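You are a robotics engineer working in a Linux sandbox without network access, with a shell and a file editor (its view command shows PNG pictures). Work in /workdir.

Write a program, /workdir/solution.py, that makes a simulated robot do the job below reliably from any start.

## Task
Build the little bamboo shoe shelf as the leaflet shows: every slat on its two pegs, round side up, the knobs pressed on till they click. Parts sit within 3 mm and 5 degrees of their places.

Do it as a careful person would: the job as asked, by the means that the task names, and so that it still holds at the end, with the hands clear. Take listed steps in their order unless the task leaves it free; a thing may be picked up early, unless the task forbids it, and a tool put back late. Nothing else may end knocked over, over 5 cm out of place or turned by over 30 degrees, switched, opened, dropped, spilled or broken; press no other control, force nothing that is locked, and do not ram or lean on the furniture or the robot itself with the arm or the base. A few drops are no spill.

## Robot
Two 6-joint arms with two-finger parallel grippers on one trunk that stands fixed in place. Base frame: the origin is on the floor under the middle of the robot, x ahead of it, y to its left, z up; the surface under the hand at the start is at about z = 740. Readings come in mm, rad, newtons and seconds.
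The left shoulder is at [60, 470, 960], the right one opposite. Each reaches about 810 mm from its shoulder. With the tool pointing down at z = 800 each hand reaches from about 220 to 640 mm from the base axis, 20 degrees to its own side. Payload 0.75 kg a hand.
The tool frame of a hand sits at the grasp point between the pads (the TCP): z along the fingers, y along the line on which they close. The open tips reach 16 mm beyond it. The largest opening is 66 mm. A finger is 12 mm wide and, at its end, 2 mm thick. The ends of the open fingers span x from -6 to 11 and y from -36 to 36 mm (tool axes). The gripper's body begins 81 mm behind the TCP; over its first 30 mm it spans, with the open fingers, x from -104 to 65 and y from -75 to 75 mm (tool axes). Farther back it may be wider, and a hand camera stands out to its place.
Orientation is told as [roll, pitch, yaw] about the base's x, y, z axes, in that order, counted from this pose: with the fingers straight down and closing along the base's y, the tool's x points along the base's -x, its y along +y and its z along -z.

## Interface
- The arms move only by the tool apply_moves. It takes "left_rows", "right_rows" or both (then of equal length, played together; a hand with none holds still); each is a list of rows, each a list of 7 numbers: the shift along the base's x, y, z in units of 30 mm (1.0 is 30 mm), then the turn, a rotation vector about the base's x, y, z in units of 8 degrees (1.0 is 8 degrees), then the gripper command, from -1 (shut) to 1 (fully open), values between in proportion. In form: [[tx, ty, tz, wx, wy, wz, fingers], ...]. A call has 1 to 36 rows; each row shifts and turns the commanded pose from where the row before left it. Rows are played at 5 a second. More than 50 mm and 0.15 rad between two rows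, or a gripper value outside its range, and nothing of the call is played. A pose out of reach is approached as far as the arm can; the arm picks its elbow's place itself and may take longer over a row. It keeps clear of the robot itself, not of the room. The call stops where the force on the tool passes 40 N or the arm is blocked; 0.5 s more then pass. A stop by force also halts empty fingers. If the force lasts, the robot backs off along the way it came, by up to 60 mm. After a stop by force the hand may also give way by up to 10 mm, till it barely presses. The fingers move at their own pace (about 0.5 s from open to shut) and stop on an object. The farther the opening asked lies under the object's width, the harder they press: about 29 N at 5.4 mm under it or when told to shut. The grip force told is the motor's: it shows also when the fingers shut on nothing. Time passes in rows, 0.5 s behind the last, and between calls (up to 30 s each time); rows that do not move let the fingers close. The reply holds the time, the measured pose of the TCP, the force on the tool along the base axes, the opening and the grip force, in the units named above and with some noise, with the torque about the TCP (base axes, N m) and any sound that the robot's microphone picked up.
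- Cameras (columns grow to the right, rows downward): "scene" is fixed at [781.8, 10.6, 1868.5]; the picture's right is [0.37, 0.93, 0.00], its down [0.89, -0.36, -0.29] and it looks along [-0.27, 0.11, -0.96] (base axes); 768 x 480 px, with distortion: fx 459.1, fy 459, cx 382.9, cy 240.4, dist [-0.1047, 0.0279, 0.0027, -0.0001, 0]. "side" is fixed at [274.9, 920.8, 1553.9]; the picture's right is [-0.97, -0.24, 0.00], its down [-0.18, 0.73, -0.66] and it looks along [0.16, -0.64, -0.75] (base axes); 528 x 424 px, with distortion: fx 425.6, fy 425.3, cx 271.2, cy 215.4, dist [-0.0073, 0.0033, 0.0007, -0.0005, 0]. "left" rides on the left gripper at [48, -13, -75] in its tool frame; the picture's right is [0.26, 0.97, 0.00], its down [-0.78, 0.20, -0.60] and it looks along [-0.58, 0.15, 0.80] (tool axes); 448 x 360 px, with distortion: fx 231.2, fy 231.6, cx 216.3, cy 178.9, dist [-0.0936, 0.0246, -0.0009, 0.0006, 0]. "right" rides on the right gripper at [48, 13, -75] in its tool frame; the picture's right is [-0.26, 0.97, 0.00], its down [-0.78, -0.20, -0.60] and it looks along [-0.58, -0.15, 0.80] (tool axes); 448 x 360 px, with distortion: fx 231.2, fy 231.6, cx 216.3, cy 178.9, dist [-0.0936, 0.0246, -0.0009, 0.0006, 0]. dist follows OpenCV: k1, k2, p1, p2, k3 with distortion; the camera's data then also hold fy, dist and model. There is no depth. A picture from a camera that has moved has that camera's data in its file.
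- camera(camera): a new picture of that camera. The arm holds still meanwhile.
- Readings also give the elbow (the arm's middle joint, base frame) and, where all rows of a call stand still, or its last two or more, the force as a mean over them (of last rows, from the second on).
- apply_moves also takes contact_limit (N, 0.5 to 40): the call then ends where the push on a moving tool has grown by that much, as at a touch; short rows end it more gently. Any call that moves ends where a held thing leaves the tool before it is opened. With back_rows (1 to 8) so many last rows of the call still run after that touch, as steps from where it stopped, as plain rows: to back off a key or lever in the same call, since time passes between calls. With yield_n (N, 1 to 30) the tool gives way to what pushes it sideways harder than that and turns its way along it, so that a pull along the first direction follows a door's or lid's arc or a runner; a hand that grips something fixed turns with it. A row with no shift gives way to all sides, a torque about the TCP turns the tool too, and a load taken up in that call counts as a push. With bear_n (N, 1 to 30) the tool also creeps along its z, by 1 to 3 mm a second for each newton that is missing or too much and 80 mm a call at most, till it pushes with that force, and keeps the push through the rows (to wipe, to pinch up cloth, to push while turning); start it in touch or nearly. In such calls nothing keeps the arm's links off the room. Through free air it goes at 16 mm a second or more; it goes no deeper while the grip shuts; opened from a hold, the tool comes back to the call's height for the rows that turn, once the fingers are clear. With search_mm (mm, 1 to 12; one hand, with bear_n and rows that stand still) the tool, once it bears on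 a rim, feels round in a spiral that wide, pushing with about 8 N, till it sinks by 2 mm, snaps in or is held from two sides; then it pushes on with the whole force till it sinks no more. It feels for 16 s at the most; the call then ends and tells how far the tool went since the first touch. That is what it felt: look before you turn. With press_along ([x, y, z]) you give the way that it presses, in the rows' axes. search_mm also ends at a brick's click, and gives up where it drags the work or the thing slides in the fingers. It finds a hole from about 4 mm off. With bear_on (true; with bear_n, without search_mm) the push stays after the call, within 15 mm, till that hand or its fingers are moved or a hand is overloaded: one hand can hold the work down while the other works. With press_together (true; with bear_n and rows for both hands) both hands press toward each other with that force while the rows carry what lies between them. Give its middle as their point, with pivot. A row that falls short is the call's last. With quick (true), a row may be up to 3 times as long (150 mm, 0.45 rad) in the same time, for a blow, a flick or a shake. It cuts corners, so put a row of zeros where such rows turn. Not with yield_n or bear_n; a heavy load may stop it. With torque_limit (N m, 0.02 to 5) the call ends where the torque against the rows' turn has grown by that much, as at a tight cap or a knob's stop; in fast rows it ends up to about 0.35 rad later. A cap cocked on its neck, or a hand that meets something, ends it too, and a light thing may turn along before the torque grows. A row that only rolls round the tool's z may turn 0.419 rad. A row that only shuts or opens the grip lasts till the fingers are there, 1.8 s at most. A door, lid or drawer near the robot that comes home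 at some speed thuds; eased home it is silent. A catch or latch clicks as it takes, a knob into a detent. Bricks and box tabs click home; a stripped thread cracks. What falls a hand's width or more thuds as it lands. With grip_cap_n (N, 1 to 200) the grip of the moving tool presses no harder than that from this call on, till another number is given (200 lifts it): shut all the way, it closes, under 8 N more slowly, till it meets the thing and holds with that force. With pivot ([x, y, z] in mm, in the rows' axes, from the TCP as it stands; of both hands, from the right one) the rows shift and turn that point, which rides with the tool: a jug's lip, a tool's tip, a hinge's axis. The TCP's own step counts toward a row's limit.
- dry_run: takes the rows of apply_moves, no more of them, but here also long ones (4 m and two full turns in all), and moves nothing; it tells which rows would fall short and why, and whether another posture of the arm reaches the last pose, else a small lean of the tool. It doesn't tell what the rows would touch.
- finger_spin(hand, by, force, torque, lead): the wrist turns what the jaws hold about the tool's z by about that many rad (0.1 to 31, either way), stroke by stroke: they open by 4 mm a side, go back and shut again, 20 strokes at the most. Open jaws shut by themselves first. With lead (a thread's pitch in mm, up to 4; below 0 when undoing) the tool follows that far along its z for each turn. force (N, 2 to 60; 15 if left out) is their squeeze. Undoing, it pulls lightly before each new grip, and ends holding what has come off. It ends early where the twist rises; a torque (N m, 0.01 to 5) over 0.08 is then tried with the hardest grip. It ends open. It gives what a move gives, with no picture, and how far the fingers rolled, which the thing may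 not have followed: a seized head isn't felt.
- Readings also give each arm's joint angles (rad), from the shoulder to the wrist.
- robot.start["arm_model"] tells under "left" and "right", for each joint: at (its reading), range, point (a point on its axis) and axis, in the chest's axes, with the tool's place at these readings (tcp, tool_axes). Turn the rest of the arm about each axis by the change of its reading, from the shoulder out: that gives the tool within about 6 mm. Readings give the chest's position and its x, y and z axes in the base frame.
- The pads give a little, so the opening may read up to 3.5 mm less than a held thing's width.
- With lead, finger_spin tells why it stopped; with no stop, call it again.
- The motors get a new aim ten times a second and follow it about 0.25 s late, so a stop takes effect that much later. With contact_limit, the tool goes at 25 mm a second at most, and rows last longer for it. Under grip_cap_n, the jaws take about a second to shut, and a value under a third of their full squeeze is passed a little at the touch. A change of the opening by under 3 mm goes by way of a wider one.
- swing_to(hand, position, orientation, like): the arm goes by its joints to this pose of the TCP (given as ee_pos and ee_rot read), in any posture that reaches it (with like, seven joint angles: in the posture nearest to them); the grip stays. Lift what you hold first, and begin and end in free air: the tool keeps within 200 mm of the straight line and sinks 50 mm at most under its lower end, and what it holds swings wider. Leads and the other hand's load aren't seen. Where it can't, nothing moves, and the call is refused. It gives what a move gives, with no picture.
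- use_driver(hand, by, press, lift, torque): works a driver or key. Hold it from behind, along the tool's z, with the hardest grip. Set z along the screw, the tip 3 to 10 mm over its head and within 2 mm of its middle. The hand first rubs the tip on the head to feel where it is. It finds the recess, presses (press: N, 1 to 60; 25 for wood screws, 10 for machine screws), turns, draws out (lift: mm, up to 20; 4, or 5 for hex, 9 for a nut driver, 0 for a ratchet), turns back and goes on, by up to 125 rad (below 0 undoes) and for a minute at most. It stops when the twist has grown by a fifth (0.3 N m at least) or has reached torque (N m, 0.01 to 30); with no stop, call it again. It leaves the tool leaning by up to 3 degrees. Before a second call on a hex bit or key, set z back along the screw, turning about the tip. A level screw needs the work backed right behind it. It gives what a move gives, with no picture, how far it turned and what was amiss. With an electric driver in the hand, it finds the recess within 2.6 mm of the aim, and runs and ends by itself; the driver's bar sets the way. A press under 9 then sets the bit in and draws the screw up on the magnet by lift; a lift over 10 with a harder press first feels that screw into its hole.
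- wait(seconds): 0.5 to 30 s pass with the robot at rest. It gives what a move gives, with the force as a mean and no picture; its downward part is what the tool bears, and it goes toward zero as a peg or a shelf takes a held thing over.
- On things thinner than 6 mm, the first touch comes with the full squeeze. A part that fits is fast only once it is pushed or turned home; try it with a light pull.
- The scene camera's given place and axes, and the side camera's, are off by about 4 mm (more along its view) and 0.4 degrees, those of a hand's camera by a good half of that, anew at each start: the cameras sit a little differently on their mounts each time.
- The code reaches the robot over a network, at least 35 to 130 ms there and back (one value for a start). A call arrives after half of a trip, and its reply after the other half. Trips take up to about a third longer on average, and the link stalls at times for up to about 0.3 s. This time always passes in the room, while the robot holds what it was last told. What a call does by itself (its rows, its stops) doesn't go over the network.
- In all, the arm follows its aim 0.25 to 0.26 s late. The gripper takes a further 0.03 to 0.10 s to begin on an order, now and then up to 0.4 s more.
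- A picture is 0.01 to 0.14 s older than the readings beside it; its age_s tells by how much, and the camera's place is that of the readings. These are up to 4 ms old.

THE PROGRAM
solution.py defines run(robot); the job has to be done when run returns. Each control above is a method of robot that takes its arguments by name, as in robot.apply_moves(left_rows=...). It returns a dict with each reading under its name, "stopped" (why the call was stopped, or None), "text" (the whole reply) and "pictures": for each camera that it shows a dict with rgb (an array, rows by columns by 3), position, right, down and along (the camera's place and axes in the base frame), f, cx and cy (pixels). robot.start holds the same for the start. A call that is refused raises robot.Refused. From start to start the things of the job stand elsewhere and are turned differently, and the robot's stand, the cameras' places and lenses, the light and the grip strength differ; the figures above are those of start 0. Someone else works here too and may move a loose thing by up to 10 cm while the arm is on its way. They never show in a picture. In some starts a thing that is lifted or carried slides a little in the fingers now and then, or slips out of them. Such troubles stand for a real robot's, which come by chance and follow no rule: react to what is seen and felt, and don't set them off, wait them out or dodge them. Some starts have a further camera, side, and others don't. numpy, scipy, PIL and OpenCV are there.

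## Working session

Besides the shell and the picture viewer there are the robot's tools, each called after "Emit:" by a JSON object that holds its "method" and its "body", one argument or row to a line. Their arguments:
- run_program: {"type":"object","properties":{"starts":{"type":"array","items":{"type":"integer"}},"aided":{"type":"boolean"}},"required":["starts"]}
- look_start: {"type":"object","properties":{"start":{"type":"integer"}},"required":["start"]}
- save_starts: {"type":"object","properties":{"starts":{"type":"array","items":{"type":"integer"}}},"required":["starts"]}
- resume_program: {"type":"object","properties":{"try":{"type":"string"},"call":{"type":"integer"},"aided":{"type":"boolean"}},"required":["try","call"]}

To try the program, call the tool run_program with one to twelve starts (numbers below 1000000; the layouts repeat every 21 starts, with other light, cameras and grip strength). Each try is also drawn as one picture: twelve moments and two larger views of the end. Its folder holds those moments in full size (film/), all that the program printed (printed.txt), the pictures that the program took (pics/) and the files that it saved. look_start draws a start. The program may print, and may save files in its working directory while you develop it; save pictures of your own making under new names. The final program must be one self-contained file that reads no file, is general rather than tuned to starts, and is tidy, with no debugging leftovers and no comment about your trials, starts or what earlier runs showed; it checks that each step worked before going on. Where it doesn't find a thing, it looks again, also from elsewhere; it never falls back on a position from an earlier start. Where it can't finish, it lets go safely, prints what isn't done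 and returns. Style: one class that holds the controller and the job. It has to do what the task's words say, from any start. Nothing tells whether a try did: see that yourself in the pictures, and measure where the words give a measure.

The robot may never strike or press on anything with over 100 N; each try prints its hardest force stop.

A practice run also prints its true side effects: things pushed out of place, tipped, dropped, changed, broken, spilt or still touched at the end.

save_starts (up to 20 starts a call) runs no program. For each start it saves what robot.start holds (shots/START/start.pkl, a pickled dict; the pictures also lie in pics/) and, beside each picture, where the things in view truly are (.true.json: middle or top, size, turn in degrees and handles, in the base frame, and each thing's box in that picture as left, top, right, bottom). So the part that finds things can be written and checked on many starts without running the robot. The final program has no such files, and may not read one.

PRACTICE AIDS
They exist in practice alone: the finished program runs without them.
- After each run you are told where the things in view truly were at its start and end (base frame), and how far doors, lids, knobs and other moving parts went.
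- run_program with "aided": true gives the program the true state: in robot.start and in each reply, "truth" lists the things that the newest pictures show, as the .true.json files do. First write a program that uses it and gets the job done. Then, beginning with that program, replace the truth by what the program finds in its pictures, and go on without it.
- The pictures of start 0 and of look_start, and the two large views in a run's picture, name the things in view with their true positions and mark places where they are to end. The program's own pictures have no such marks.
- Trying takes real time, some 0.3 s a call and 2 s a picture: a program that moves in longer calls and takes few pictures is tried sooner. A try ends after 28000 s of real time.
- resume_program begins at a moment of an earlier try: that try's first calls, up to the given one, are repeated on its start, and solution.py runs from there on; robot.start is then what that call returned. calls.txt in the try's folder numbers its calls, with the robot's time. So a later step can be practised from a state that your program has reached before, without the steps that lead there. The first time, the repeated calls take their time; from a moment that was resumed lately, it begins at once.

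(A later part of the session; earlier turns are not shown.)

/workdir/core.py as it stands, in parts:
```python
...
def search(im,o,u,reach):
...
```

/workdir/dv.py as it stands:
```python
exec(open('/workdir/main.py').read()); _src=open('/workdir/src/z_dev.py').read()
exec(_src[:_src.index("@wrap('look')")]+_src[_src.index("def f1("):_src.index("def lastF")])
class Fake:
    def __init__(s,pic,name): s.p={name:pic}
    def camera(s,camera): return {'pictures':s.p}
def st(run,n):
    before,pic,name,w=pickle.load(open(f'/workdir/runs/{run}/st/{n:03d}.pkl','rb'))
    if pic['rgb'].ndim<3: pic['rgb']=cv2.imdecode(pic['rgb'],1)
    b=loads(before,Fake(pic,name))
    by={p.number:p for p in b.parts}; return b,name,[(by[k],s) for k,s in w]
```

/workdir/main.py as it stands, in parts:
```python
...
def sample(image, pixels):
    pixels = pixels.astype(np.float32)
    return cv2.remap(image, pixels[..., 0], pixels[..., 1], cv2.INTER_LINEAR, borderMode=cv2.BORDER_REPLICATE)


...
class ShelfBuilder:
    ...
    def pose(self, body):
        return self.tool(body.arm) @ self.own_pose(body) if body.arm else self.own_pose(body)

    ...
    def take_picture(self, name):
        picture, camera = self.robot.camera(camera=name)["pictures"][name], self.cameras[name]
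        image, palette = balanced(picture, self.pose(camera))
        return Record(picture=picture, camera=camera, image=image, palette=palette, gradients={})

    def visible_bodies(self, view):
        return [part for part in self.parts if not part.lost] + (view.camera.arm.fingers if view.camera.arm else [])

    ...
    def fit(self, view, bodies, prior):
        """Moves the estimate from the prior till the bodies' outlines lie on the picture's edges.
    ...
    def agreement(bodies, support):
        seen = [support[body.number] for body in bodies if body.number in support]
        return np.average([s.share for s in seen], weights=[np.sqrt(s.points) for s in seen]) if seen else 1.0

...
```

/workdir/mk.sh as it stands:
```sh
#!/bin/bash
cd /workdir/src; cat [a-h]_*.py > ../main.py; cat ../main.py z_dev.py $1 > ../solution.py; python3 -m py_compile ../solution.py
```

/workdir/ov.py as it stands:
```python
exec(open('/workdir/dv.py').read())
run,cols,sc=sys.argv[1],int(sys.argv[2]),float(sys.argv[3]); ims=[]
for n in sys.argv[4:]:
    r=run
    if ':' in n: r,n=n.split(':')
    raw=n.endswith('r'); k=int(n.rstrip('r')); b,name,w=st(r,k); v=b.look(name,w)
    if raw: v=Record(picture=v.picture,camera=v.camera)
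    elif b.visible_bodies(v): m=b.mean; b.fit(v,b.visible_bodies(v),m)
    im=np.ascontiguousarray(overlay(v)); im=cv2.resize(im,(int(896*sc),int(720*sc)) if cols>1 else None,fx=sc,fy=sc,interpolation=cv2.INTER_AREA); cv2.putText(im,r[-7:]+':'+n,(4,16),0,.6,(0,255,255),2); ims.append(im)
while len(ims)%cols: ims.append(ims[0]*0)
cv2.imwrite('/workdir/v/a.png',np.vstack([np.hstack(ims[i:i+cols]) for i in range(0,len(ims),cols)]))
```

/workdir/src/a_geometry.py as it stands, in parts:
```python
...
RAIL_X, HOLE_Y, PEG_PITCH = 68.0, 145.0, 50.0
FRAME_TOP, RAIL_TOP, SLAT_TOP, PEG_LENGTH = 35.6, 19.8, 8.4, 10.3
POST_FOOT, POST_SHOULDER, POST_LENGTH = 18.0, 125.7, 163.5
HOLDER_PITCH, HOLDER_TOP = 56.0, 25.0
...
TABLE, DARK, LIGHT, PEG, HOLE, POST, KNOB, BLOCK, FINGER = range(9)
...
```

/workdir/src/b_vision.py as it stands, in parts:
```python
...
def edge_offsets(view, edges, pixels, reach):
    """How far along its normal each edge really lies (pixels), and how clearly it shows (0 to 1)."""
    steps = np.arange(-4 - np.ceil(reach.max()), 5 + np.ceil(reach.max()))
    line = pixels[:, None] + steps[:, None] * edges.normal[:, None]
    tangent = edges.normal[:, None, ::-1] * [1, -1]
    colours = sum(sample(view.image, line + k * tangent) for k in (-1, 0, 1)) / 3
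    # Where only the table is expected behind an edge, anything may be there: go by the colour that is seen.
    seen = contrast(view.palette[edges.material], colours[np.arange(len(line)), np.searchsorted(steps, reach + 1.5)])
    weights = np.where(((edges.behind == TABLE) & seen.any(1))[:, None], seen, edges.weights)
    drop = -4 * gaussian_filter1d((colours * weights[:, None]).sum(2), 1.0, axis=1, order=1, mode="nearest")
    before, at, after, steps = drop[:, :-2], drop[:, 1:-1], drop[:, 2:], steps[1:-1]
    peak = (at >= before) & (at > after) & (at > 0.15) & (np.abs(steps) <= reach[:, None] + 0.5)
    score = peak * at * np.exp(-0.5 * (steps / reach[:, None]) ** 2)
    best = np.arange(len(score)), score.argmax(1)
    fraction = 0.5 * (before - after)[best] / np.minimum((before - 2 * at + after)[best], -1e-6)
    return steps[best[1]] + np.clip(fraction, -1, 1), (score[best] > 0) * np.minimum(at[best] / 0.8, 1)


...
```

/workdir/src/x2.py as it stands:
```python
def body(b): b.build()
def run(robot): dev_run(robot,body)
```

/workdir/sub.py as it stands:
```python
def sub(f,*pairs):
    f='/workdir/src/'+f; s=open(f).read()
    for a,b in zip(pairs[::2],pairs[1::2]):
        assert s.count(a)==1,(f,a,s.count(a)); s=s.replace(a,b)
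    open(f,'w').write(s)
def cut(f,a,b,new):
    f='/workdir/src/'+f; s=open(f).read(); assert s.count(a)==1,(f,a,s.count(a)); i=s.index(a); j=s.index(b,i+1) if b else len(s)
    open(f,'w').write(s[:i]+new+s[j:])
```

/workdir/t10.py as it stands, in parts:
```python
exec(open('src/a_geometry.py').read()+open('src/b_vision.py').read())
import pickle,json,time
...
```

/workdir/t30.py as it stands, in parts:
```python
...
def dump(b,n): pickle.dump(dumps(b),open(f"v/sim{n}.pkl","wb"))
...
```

View /workdir/v/a.png

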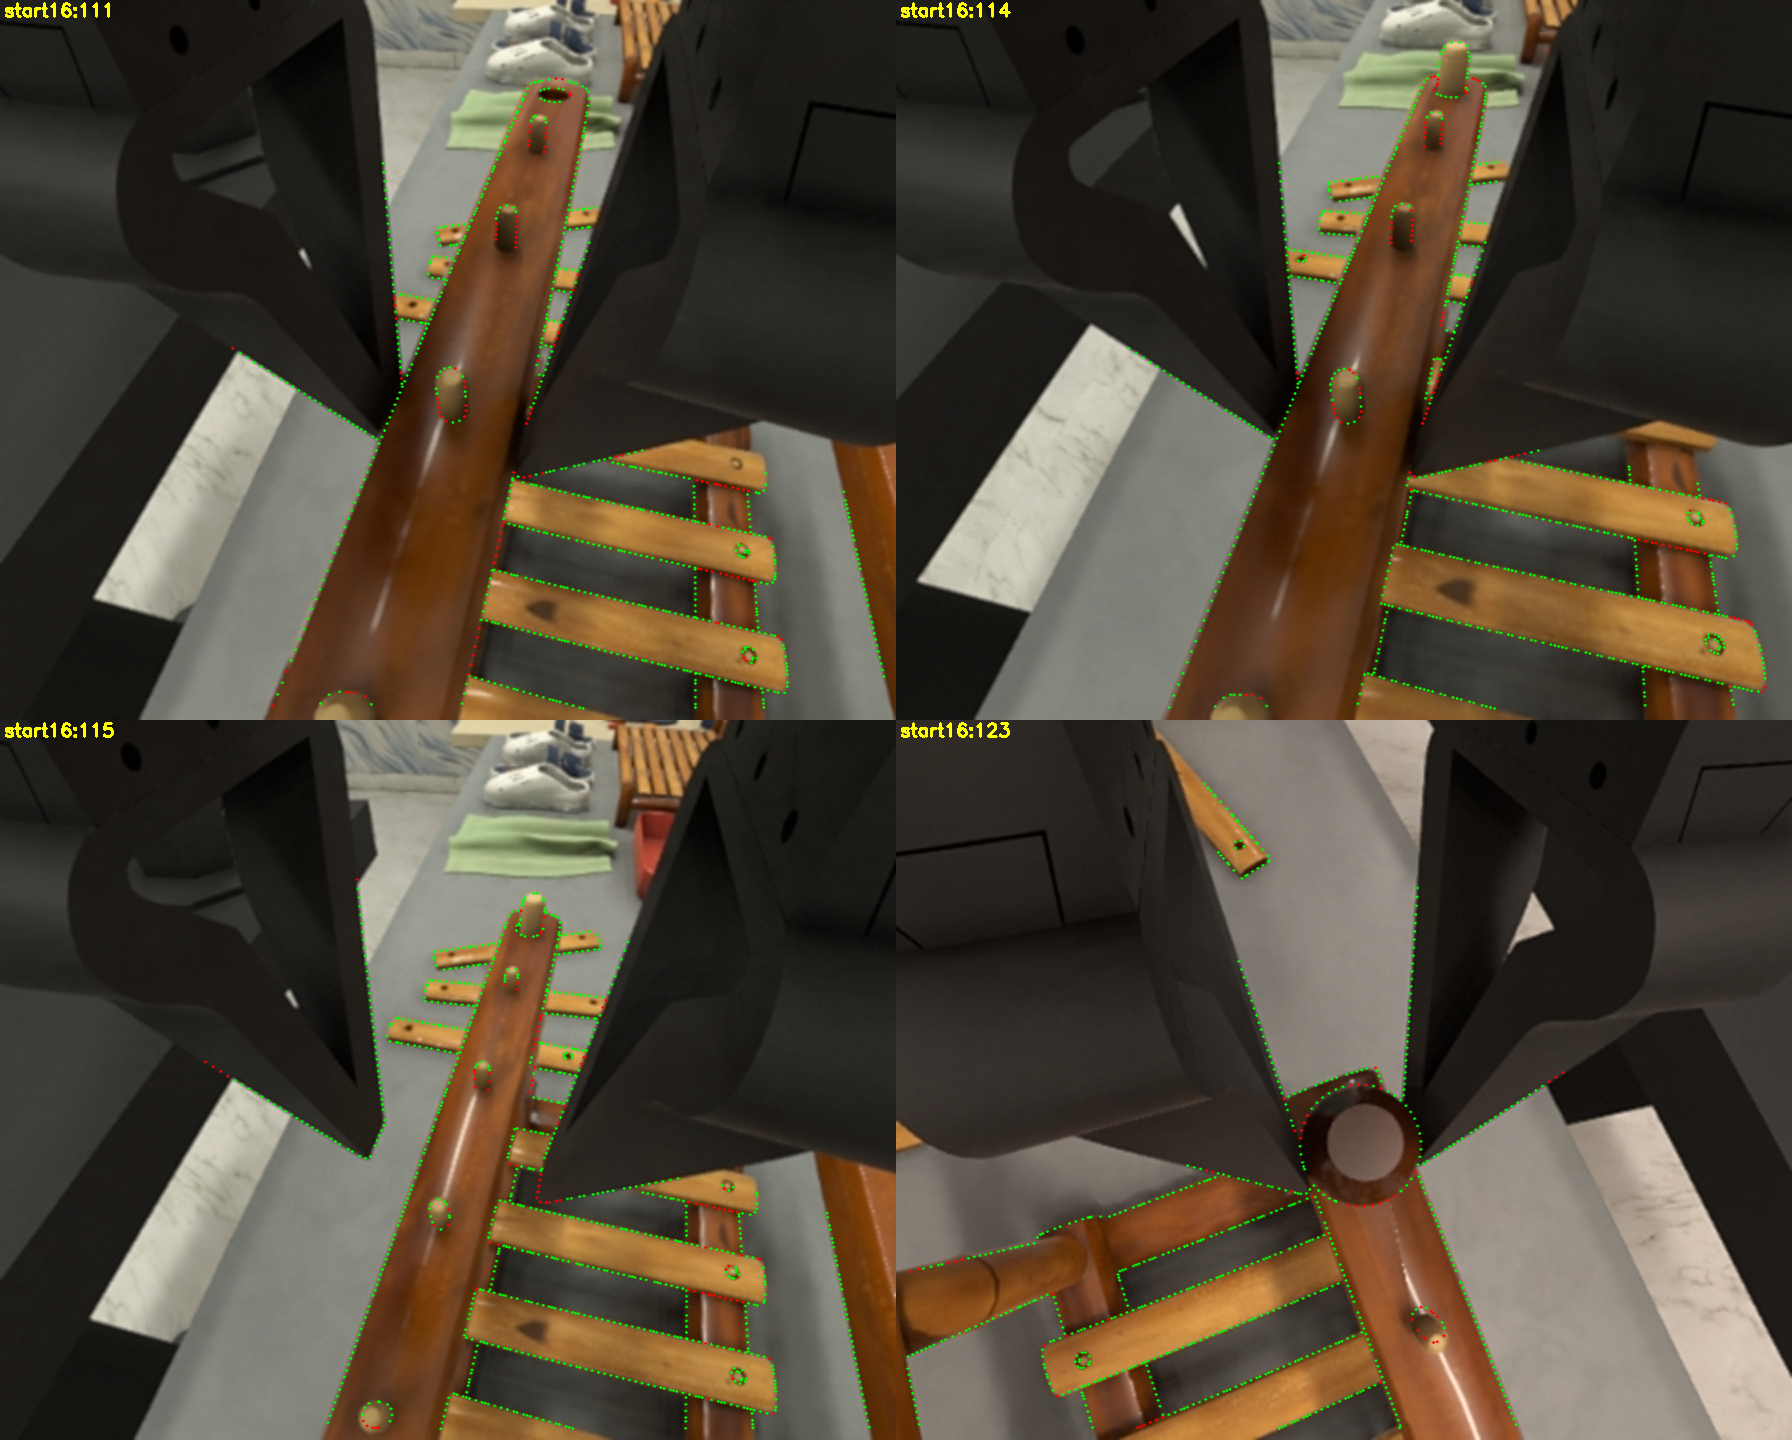

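```bash
cd /workdir && for s in 11 12 13 14 15 16 17 18 19 20 3 8; do grep -h -B2 "TROUBLE.*\(made out\|where it was\)" runs/015_start$s/dev.txt | grep "look#\|TROUBLE" | paste - - | sed "s/^/$s /" | cut -c1-210; done | awk '{$4="";$5="";$6="";print}' | cut -c1-170
```

```text
11 look#129 c380    n12 frame23:0.98/0.97/127 post28:0.43/0.29/98 1.2s TROUBLE 380 the held post can't be made out
11 look#131 c385    n12 frame23:0.98/0.95/136 post28:0.44/0.32/95 1.2s TROUBLE 385 the held post can't be made out
11 look#180 c535    n12 frame23:0.87/0.85/52 knob42:0.46/0.39/63 1.1s TROUBLE 535 the held knob can't be made out
11 look#182 c542    n12 frame23:0.87/0.83/68 slat35:0.54/0.50/54 knob42:0.35/0.33/65 2.9s TROUBLE 542 the held knob can't be made out
11 look#186 c559    n12 frame23:0.84/0.76/74 slat35:0.48/0.43/58 knob42:0.34/0.22/64 3.1s TROUBLE 559 the held knob can't be made out
11 look#195 c595    n13 rail29:0.10/0.03/58 knob43:0.06/0.04/48 3.3s TROUBLE 595 a knob isn't where it was
12 look#86 c260    n10 frame23:1.00/1.00/130 post28:0.55/0.24/105 1.2s TROUBLE 260 the held post can't be made out
12 look#92 c274    n10 frame23:0.97/0.97/80 post28:0.54/0.21/133 1.2s TROUBLE 274 the held post can't be made out
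12 look#117 c350    n4 holder24:1.00/1.00/100 post28:0.48/0.27/192 1.0s TROUBLE 350 the held post can't be made out
12 look#119 c355    n11 frame23:0.94/0.92/48 post28:0.30/0.28/155 1.5s TROUBLE 355 the held post can't be made out
12 look#121 c364    n4 post28:0.10/0.00/157 2.3s TROUBLE 364 a post isn't where it was
12 look#124 c371    n4 post28:0.08/0.00/134 1.9s TROUBLE 371 a post isn't where it was
12 look#126 c377    n4 post28:0.03/0.02/109 1.9s TROUBLE 377 a post isn't where it was
13 look#80 c236    n11 frame23:0.96/0.95/131 post28:0.49/0.21/95 1.3s TROUBLE 236 the held post can't be made out
13 look#82 c241    n11 frame23:0.93/0.92/134 post28:0.51/0.26/101 1.2s TROUBLE 241 the held post can't be made out
14 look#92 c265    n10 frame23:0.90/0.88/122 post28:0.50/0.30/105 3.7s TROUBLE 265 the held post can't be made out
14 look#97 c281    n10 frame23:0.97/0.94/123 post28:0.49/0.39/99 3.1s TROUBLE 281 the held post can't be made out
14 look#141 c409    n15 frame23:0.87/0.70/125 knob41:0.41/0.36/71 3.6s TROUBLE 409 the held knob can't be made out
14 look#143 c416    n14 frame23:0.92/0.82/106 knob41:0.43/0.26/69 3.4s TROUBLE 416 the held knob can't be made out
14 look#146 c429    n14 frame23:0.88/0.74/103 knob41:0.38/0.18/69 4.4s TROUBLE 429 the held knob can't be made out
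14 look#158 c478    n13 frame23:0.98/0.96/98 knob42:0.16/0.08/55 1.5s TROUBLE 478 the held knob can't be made out
14 look#160 c485    n12 frame23:0.96/0.96/98 knob42:0.13/0.13/52 1.0s TROUBLE 485 the held knob can't be made out
15 look#65 c195    n15 frame23:0.92/0.82/210 post25:0.15/0.07/124 1.9s TROUBLE 195 the held post can't be made out
15 look#67 c200    n12 frame23:0.95/0.93/146 post25:0.40/0.31/100 1.5s TROUBLE 200 the held post can't be made out
15 look#69 c205    n11 frame23:0.93/0.89/152 post25:0.36/0.33/98 1.8s TROUBLE 205 the held post can't be made out
15 look#102 c303    n10 rail30:0.58/0.17/199 slat32:0.42/0.00/33 2.5s TROUBLE 303 a rail isn't where it was
15 look#107 c320    n10 frame23:1.00/1.00/40 rail30:0.47/0.14/178 1.1s TROUBLE 320 the held rail can't be made out
15 look#109 c327    n8 frame23:0.40/0.27/87 rail30:0.59/0.19/213 2.4s TROUBLE 327 the held rail can't be made out
15 look#111 c334    n10 frame23:0.84/0.84/51 rail30:0.35/0.15/213 1.3s TROUBLE 334 the held rail can't be made out
15 look#138 c423    n15 frame23:0.98/0.93/159 knob41:0.47/0.33/60 1.1s TROUBLE 423 the held knob can't be made out
15 look#142 c434    n15 frame23:0.98/0.93/165 knob41:0.48/0.30/62 1.1s TROUBLE 434 the held knob can't be made out
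16 look#92 c262    n13 frame23:0.98/0.97/129 post28:0.51/0.29/98 1.3s TROUBLE 262 the held post can't be made out
16 look#176 c536    n0 0.1s TROUBLE 536 a knob isn't where it was
16 look#181 c553    n0 3.5s TROUBLE 553 the held knob can't be made out
16 look#183 c560    n0 2.3s TROUBLE 560 the held knob can't be made out
17 look#90 c263    n11 frame23:0.99/0.97/128 post28:0.56/0.20/100 1.3s TROUBLE 263 the held post can't be made out
17 look#93 c270    n12 frame23:0.98/0.94/135 post28:0.52/0.25/102 1.3s TROUBLE 270 the held post can't be made out
17 look#136 c396    n16 frame23:0.91/0.67/145 slat36:0.53/0.53/40 knob41:0.40/0.09/52 1.1s TROUBLE 396 the held knob can't be made out
17 look#143 c423    n13 rail29:0.29/0.29/63 knob41:0.16/0.16/51 3.1s TROUBLE 423 a knob isn't where it was
17 look#152 c455    n0 0.1s TROUBLE 455 a knob isn't where it was
17 look#162 c491    n14 frame23:0.93/0.93/91 post26:0.23/0.23/26 rail29:0.00/0.00/127 slat38:0.25/0.00/32 knob44:0.16/0.12/55 4.3s TROUBLE 491 the held knob can't be made
17 look#164 c497    n5 knob44:0.00/0.00/55 0.8s TROUBLE 497 the held knob can't be made out
17 look#166 c502    n14 frame23:0.94/0.84/87 rail29:0.27/0.12/91 slat38:0.41/0.38/49 knob42:0.53/0.53/19 knob44:0.31/0.12/54 3.6s TROUBLE 502 the held knob can't be made 
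18 look#72 c218    n10 knob43:0.43/0.33/70 1.1s TROUBLE 218 the held knob can't be made out
18 look#105 c318    n13 frame23:0.97/0.97/139 post28:0.55/0.22/114 1.0s TROUBLE 318 the held post can't be made out
18 look#111 c331    n12 frame23:0.98/0.97/138 post28:0.60/0.20/92 1.0s TROUBLE 331 the held post can't be made out
19 look#97 c309    n10 frame23:0.95/0.83/132 post28:0.47/0.40/95 1.1s TROUBLE 309 the held post can't be made out
19 look#99 c314    n12 frame23:0.98/0.96/122 post28:0.43/0.30/99 1.4s TROUBLE 314 the held post can't be made out
19 look#115 c357    n5 holder24:0.77/0.65/175 post28:0.53/0.21/174 2.4s TROUBLE 357 the held post can't be made out
19 look#118 c364    n13 frame23:0.72/0.48/100 post28:0.24/0.24/105 2.5s TROUBLE 364 the held post can't be made out
20 look#123 c368    n18 frame23:0.98/0.89/95 knob41:0.36/0.33/56 1.4s TROUBLE 368 the held knob can't be made out
20 look#129 c387    n9 knob41:0.44/0.42/48 2.7s TROUBLE 387 a knob isn't where it was
20 look#136 c408    n8 frame23:0.98/0.98/93 knob42:0.20/0.17/59 1.1s TROUBLE 408 the held knob can't be made out
20 look#139 c415    n16 frame23:0.92/0.85/144 post26:0.33/0.33/18 slat31:0.32/0.32/25 knob41:0.42/0.42/12 knob42:0.27/0.11/78 3.2s TROUBLE 415 the held knob can't be made
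20 look#141 c421    n12 frame23:0.77/0.68/88 post27:0.43/0.43/14 knob41:0.10/0.10/10 knob42:0.33/0.26/76 3.4s TROUBLE 421 the held knob can't be made out
20 look#143 c428    n11 frame23:0.82/0.74/83 post27:0.38/0.38/13 knob42:0.39/0.34/75 3.8s TROUBLE 428 the held knob can't be made out
20 look#149 c451    n16 frame23:0.95/0.67/78 knob43:0.50/0.50/48 1.2s TROUBLE 451 the held knob can't be made out
20 look#151 c457    n16 frame23:0.96/0.96/74 knob43:0.44/0.29/48 1.1s TROUBLE 457 the held knob can't be made out
3 look#104 c313    n11 frame23:0.80/0.50/56 rail29:0.59/0.20/167 1.4s TROUBLE 313 the held rail can't be made out
3 look#107 c322    n11 frame23:0.80/0.41/55 rail29:0.58/0.20/168 1.6s TROUBLE 322 the held rail can't be made out
3 look#111 c336    n6 rail29:0.67/0.08/173 2.5s TROUBLE 336 a rail isn't where it was
3 look#124 c387    n9 rail29:0.61/0.06/214 2.4s TROUBLE 387 the held rail can't be made out
3 look#126 c394    n9 rail29:0.66/0.13/205 1.1s TROUBLE 394 the held rail can't be made out
3 look#136 c428    n10 frame23:0.86/0.85/28 rail29:0.14/0.10/161 1.5s TROUBLE 428 the held rail can't be made out
3 look#138 c435    n8 frame23:0.27/0.23/92 rail29:0.19/0.12/175 slat35:0.28/0.28/18 2.4s TROUBLE 435 the held rail can't be made out
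3 look#147 c468    n16 post25:0.00/0.00/15 rail29:0.38/0.00/195 4.5s TROUBLE 468 a rail isn't where it was
8 look#55 c164    n10 frame23:0.54/0.20/56 rail30:0.63/0.13/211 1.4s TROUBLE 164 the held rail can't be made out
8 look#57 c171    n11 rail30:0.31/0.05/199 1.7s TROUBLE 171 the held rail can't be made out
8 look#59 c178    n11 rail30:0.25/0.12/200 3.9s TROUBLE 178 the held rail can't be made out
8 look#62 c192    n11 rail30:0.44/0.13/201 4.2s TROUBLE 192 a rail isn't where it was
8 look#97 c298    n12 frame23:0.94/0.93/127 post28:0.45/0.32/95 slat34:0.53/0.53/19 1.2s TROUBLE 298 the held post can't be made out
8 look#99 c303    n12 frame23:0.95/0.94/132 post28:0.51/0.29/99 slat34:0.41/0.41/17 1.1s TROUBLE 303 the held post can't be made out
8 look#145 c434    n11 rail30:0.10/0.06/182 slat36:0.52/0.47/33 2.9s TROUBLE 434 a rail isn't where it was
```

```bash
cd /workdir && OMP_NUM_THREADS=1 python3 ov.py 015_start11 3 0.72 129 015_start12:86 015_start15:65 015_start15:102 015_start15:107 015_start15:111 015_start3:104 015_start3:124 015_start8:57 && echo ok
```

```text
ok
```

View /workdir/v/a.png

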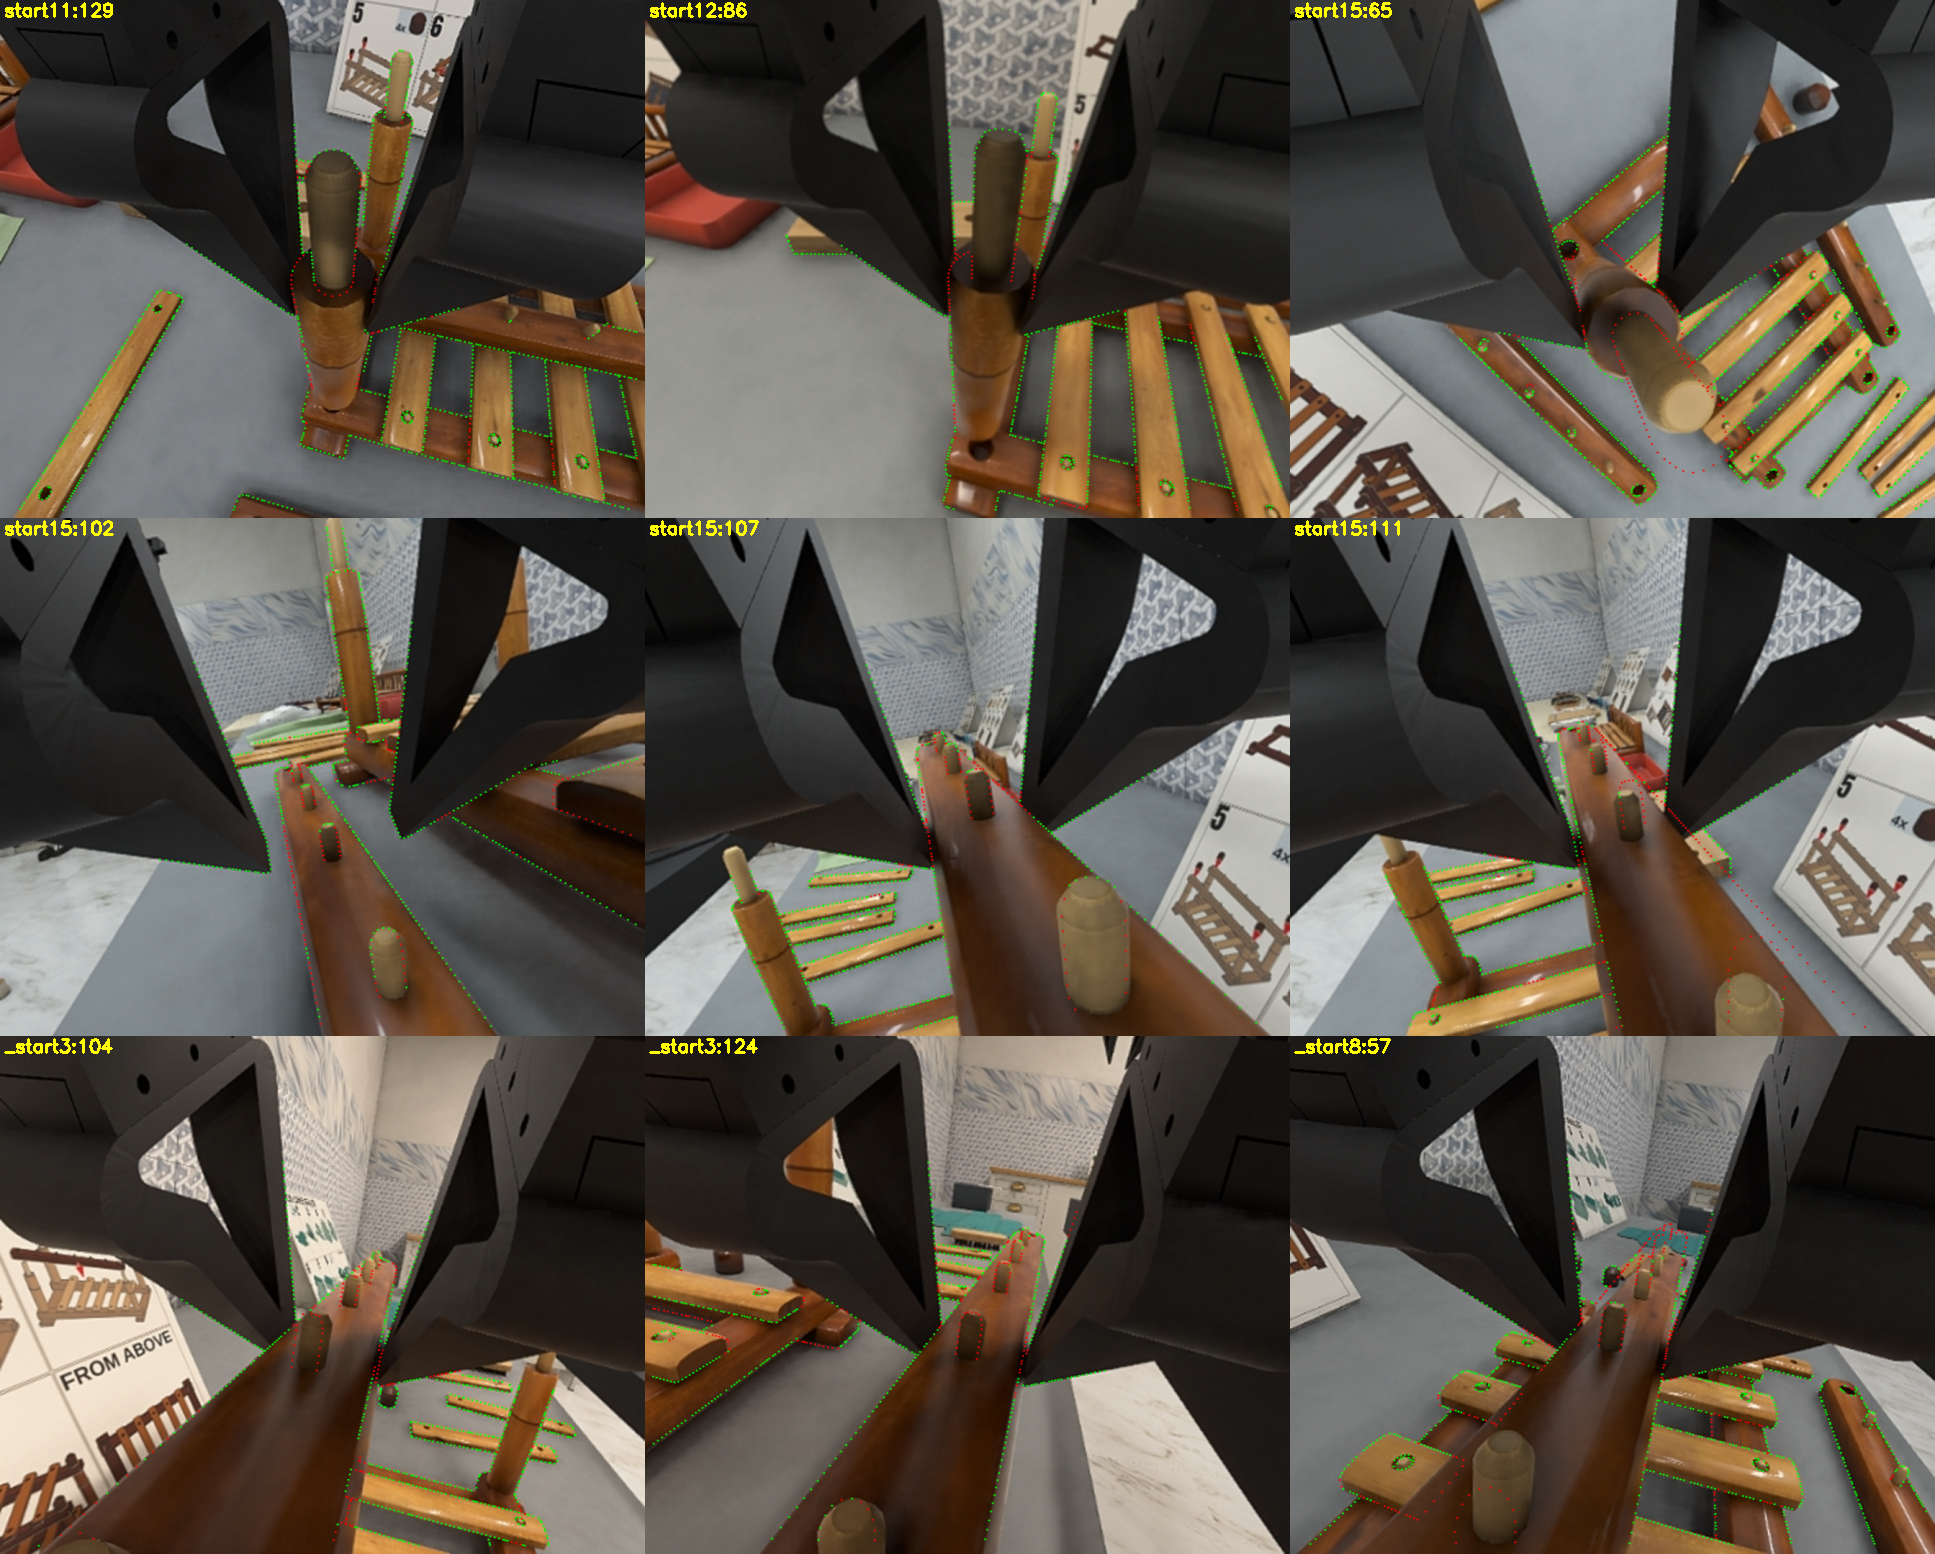

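```bash
cd /workdir && cat > e.py <<'E'
from sub import *
sub('a_geometry.py','18.0, 125.7, 163.5','18.0, 128.0, 163.8','35.6, 19.8, 8.4, 10.3','35.8, 19.8, 8.4, 10.3')
E
python3 e.py; ./mk.sh x2.py; cat > t40.py <<'E'
exec(open('/workdir/dv.py').read())
import re,glob,random
looks=[]
for d in sorted(glob.glob('runs/015_*')):
    r=d[5:]; L_=open(d+'/dev.txt').read().split('\n'); bad=False
    for i,l in enumerate(L_):
        if "'pop'" in l or 'thud' in l or 'SEAT off [6' in l: break
        if 'look#' in l and 'scene' not in l and i+1<len(L_):
            if 'load moved' in L_[i+1] or 'sight moved' in L_[i+1]: looks.append((r,int(re.search(r'look#(\d+)',l)[1])))
random.seed(1); random.shuffle(looks); S={}
for r,n in looks:
    before,pic,name,w=pickle.load(open(f'/workdir/runs/{r}/st/{n:03d}.pkl','rb'))
    k=w[0][0]//6; kind='post' if k<29 else 'rail' if k<31 else 'slat' if k<41 else 'knob'; key=(kind,bool(w[0][1][4]>0.1))
    if len(S.setdefault(key,[]))<(40 if key[1] else 20): S[key].append((r,n))
pickle.dump(S,open('v/set.pkl','wb')); print({k:len(v) for k,v in S.items()})
E
python3 t40.py; cat > t41.py <<'E'
exec(open('/workdir/dv.py').read())
import functools
grasp_table=functools.lru_cache(None)(grasp_table)
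S=pickle.load(open('v/set.pkl','rb'))
def mk(k,g,n0=64):
    def contrast(inner, outer):
        spread = sum(colour[:, :, None] * colour[:, None] for colour in (inner, outer)) / k + n0 * np.eye(3) + g
        weights = solve(spread, (inner - outer)[..., None])[..., 0]
        strength = (weights * (inner - outer)).sum(1, keepdims=True)
        return weights * (strength > T) / np.maximum(strength, T)
    return contrast
for var in sys.argv[1:]:
    exec(var); print(var)
    for key in sorted(S):
        o=[]
        for r,n in S[key]:
            b,name,w=st(r,n); v=b.take_picture(name); part=w[0][0]; a=b.pose(part); m0=b.mean
            cov,sup=b.fit(v,b.visible_bodies(v),b.mean); s=sup.get(part.number)
            if s: o.append((s.share,s.worst,s.points,b.agreement([p for p in b.parts if not p.arm and not p.lost],sup),s.share*s.points))
        o=np.array(o); print('  ',key,'share',np.percentile(o[:,0],[5,25,50]),'worst',np.percentile(o[:,1],[5,25,50]),'pts',np.median(o[:,2]),'good',o[:,4].mean().round(1),'agree',o[:,3].mean().round(3))
E
export OMP_NUM_THREADS=1; time (python3 t41.py 'T=3;contrast=mk(16,64)' 'T=3;contrast=mk(4,64)' > v/o1 & python3 t41.py 'T=1.5;contrast=mk(4,64)' 'T=2;contrast=mk(2,64,25)' > v/o2; wait); cat v/o1 v/o2
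```

```text
{('slat', False): 20, ('post', True): 40, ('rail', False): 20, ('post', False): 20, ('slat', True): 40, ('rail', True): 40, ('knob', True): 40, ('knob', False): 20}
T=3;contrast=mk(16,64)
   ('knob', False) share [0.76 0.83 0.87] worst [0.65 0.69 0.81] pts 50.5 good 45.4 agree 0.9
   ('knob', True) share [0.3  0.56 0.64] worst [0.13 0.33 0.48] pts 54.0 good 33.2 agree 0.894
   ('post', False) share [0.74 0.8  0.86] worst [0.54 0.62 0.82] pts 106.5 good 89.2 agree 0.893
   ('post', True) share [0.44 0.62 0.69] worst [0.33 0.47 0.58] pts 132.0 good 87.4 agree 0.877
   ('rail', False) share [0.64 0.79 0.89] worst [0.35 0.47 0.59] pts 236.5 good 209.4 agree 0.856
   ('rail', True) share [0.35 0.68 0.75] worst [0.12 0.29 0.39] pts 238.5 good 166.4 agree 0.895
   ('slat', False) share [0.88 0.97 0.99] worst [0.66 0.88 0.99] pts 183.0 good 174.6 agree 0.942
   ('slat', True) share [0.76 0.87 0.9 ] worst [0.52 0.77 0.82] pts 186.0 good 157.6 agree 0.888
T=3;contrast=mk(4,64)
   ('knob', False) share [0.72 0.78 0.87] worst [0.57 0.68 0.78] pts 50.5 good 44.5 agree 0.894
   ('knob', True) share [0.28 0.54 0.64] worst [0.21 0.38 0.5 ] pts 51.0 good 32.4 agree 0.887
   ('post', False) share [0.74 0.8  0.86] worst [0.54 0.6  0.81] pts 106.5 good 89.2 agree 0.882
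   ('post', True) share [0.5  0.63 0.68] worst [0.37 0.49 0.58] pts 130.5 good 86.7 agree 0.866
   ('rail', False) share [0.64 0.79 0.88] worst [0.33 0.47 0.57] pts 225.5 good 199.2 agree 0.847
   ('rail', True) share [0.34 0.68 0.76] worst [0.14 0.26 0.39] pts 227.5 good 161.1 agree 0.864
   ('slat', False) share [0.85 0.92 0.99] worst [0.62 0.89 0.98] pts 182.0 good 170.4 agree 0.931
   ('slat', True) share [0.68 0.82 0.86] worst [0.48 0.74 0.83] pts 185.5 good 151.7 agree 0.883
T=1.5;contrast=mk(4,64)
   ('knob', False) share [0.72 0.78 0.86] worst [0.57 0.68 0.78] pts 50.5 good 44.4 agree 0.887
   ('knob', True) share [0.32 0.53 0.66] worst [0.27 0.39 0.53] pts 53.5 good 33.8 agree 0.867
   ('post', False) share [0.69 0.75 0.81] worst [0.41 0.52 0.57] pts 124.0 good 99.4 agree 0.864
   ('post', True) share [0.52 0.63 0.68] worst [0.17 0.44 0.53] pts 145.0 good 96.8 agree 0.849
   ('rail', False) share [0.64 0.76 0.86] worst [0.33 0.49 0.58] pts 236.0 good 203.2 agree 0.824
   ('rail', True) share [0.36 0.65 0.72] worst [0.15 0.27 0.38] pts 238.5 good 161.8 agree 0.856
   ('slat', False) share [0.85 0.93 0.99] worst [0.62 0.9  0.98] pts 181.5 good 170.8 agree 0.925
   ('slat', True) share [0.68 0.82 0.87] worst [0.48 0.74 0.83] pts 185.5 good 151.8 agree 0.871
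T=2;contrast=mk(2,64,25)
   ('knob', False) share [0.69 0.78 0.85] worst [0.57 0.67 0.78] pts 51.0 good 44.3 agree 0.885
   ('knob', True) share [0.34 0.56 0.66] worst [0.21 0.39 0.53] pts 53.0 good 34.0 agree 0.87
   ('post', False) share [0.69 0.76 0.81] worst [0.41 0.56 0.64] pts 123.0 good 100.6 agree 0.875
   ('post', True) share [0.51 0.64 0.68] worst [0.23 0.46 0.53] pts 146.0 good 97.0 agree 0.852
   ('rail', False) share [0.65 0.81 0.88] worst [0.38 0.5  0.58] pts 223.0 good 201.1 agree 0.831
   ('rail', True) share [0.33 0.67 0.77] worst [0.12 0.26 0.41] pts 230.5 good 163.6 agree 0.85
   ('slat', False) share [0.85 0.94 0.98] worst [0.67 0.92 0.98] pts 159.5 good 151.6 agree 0.932
   ('slat', True) share [0.79 0.85 0.88] worst [0.54 0.83 0.88] pts 159.0 good 134.7 agree 0.885
real	3m12.216s
user	6m13.374s
sys	0m3.272s
```

```bash
cd /workdir && cat >> t41.py <<'E'
E
python3 - <<'E'
s=open('/workdir/t41.py').read()
new='''
def mk2(mode,lo=0.15,d=2,n0=64):
  def edge_offsets(view, edges, pixels, reach):
    steps = np.arange(-4 - np.ceil(reach.max()), 5 + np.ceil(reach.max()))
    line = pixels[:, None] + steps[:, None] * edges.normal[:, None]
    tangent = edges.normal[:, None, ::-1] * [1, -1]
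    colours = sum(sample(view.image, line + k * tangent) for k in (-1, 0, 1)) / 3
    N=np.arange(len(line)); M,B=view.palette[edges.material],view.palette[edges.behind]
    out=colours[N, np.searchsorted(steps, reach + 1.5)]
    seen = contrast(M, out)
    B=np.where(((edges.behind == TABLE) & seen.any(1))[:, None], out, B)
    ws=[contrast(M,B)]
    if mode=='two': ws.append(contrast(lo*M,B*np.where(edges.behind==FINGER,1,d)[:,None])*np.isin(edges.material,(PEG,POST))[:,None])
    if mode=='adapt':
        inn=colours[N,np.searchsorted(steps,-d)]; o=colours[N,np.searchsorted(steps,d)]
        si=np.clip((inn*M).sum(1)/(M*M).sum(1),lo,1.2)[:,None]; so=np.clip((o*B).sum(1)/(B*B).sum(1),lo,1.2)[:,None]
        ws.append(contrast(si*M,so*B))
    g=-4*gaussian_filter1d(colours, 1.0, axis=1, order=1, mode="nearest")
    drop=np.max([(g*w[:,None]).sum(2) for w in ws],0)
    before, at, after, steps = drop[:, :-2], drop[:, 1:-1], drop[:, 2:], steps[1:-1]
    peak = (at >= before) & (at > after) & (at > 0.15) & (np.abs(steps) <= reach[:, None] + 0.5)
    score = peak * at * np.exp(-0.5 * (steps / reach[:, None]) ** 2)
    best = np.arange(len(score)), score.argmax(1)
    fraction = 0.5 * (before - after)[best] / np.minimum((before - 2 * at + after)[best], -1e-6)
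    return steps[best[1]] + np.clip(fraction, -1, 1), (score[best] > 0) * np.minimum(at[best] / 0.8, 1)
  return edge_offsets
for var in'''
s=s.replace('\nfor var in',new); open('/workdir/t41.py','w').write(s)
E
export OMP_NUM_THREADS=1; time (python3 t41.py 'edge_offsets=mk2("two",.3,.8)'  > v/o1 & python3 t41.py 'edge_offsets=mk2("adapt",.15,2)' > v/o2; wait); cat v/o1 v/o2
```

```text
edge_offsets=mk2("two",.3,.8)
   ('knob', False) share [0.76 0.83 0.87] worst [0.65 0.69 0.81] pts 50.5 good 45.4 agree 0.901
   ('knob', True) share [0.3  0.56 0.63] worst [0.13 0.33 0.48] pts 54.0 good 33.2 agree 0.897
   ('post', False) share [0.75 0.8  0.86] worst [0.54 0.62 0.82] pts 106.5 good 88.8 agree 0.893
   ('post', True) share [0.58 0.7  0.74] worst [0.47 0.58 0.64] pts 130.5 good 94.7 agree 0.877
   ('rail', False) share [0.7  0.76 0.89] worst [0.45 0.53 0.61] pts 235.5 good 210.6 agree 0.857
   ('rail', True) share [0.34 0.68 0.77] worst [0.17 0.28 0.43] pts 238.5 good 169.8 agree 0.896
   ('slat', False) share [0.88 0.97 0.99] worst [0.66 0.88 0.99] pts 183.0 good 174.6 agree 0.942
   ('slat', True) share [0.76 0.87 0.9 ] worst [0.52 0.76 0.82] pts 186.0 good 157.6 agree 0.889
edge_offsets=mk2("adapt",.15,2)
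   ('knob', False) share [0.79 0.83 0.88] worst [0.67 0.75 0.81] pts 50.5 good 45.8 agree 0.91
   ('knob', True) share [0.34 0.61 0.68] worst [0.22 0.42 0.56] pts 54.5 good 36.0 agree 0.9
   ('post', False) share [0.77 0.81 0.88] worst [0.52 0.67 0.81] pts 106.0 good 90.0 agree 0.899
   ('post', True) share [0.58 0.7  0.77] worst [0.42 0.58 0.64] pts 132.0 good 97.6 agree 0.882
   ('rail', False) share [0.67 0.76 0.89] worst [0.42 0.53 0.6 ] pts 236.0 good 211.5 agree 0.876
   ('rail', True) share [0.36 0.69 0.78] worst [0.18 0.32 0.46] pts 237.5 good 172.1 agree 0.907
   ('slat', False) share [0.94 0.97 0.99] worst [0.79 0.9  0.99] pts 182.5 good 175.2 agree 0.946
   ('slat', True) share [0.81 0.89 0.92] worst [0.53 0.76 0.86] pts 186.0 good 160.8 agree 0.891
real	1m29.828s
user	2m56.097s
sys	0m1.474s
```

```bash
cd /workdir && cat > e.py <<'E'
from sub import *
cut('b_vision.py','    # Where only the table is expected behind','    before, at, after','''    each, inner, outer = np.arange(len(line)), view.palette[edges.material], view.palette[edges.behind]
    # Where only the table is expected behind an edge, anything may be there: go by the colour that is seen.
    seen = colours[each, np.searchsorted(steps, reach + 1.5)]
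    outer = np.where(((edges.behind == TABLE) & contrast(inner, seen).any(1))[:, None], seen, outer)
    in_shade = [shaded(colour, colours[:, np.searchsorted(steps, at)]) for colour, at in ((inner, -2), (outer, 2))]
    slope = -4 * gaussian_filter1d(colours, 1.0, axis=1, order=1, mode="nearest")
    drop = np.maximum(*((slope * contrast(*pair)[:, None]).sum(2) for pair in ((inner, outer), in_shade)))
''')
sub('b_vision.py','best = np.arange(len(score)), score.argmax(1)','best = each, score.argmax(1)',
'def edge_offsets(view','''def shaded(colours, seen):
    """The colours, dimmed to the brightness of those seen."""
    return colours * np.clip((seen * colours).sum(1) / np.square(colours).sum(1), 0.15, 1.2)[:, None]


def edge_offsets(view''')
E
python3 e.py; ./mk.sh x2.py; python3 -c "
import pickle; S=pickle.load(open('v/set.pkl','rb')); print(' '.join(f'{r}:{n}' for r,n in S[('rail',True)][:9]))" > v/l; OMP_NUM_THREADS=1 python3 ov.py 015_start11 3 0.72 $(cat v/l) && echo ok
```

```text
ok
```

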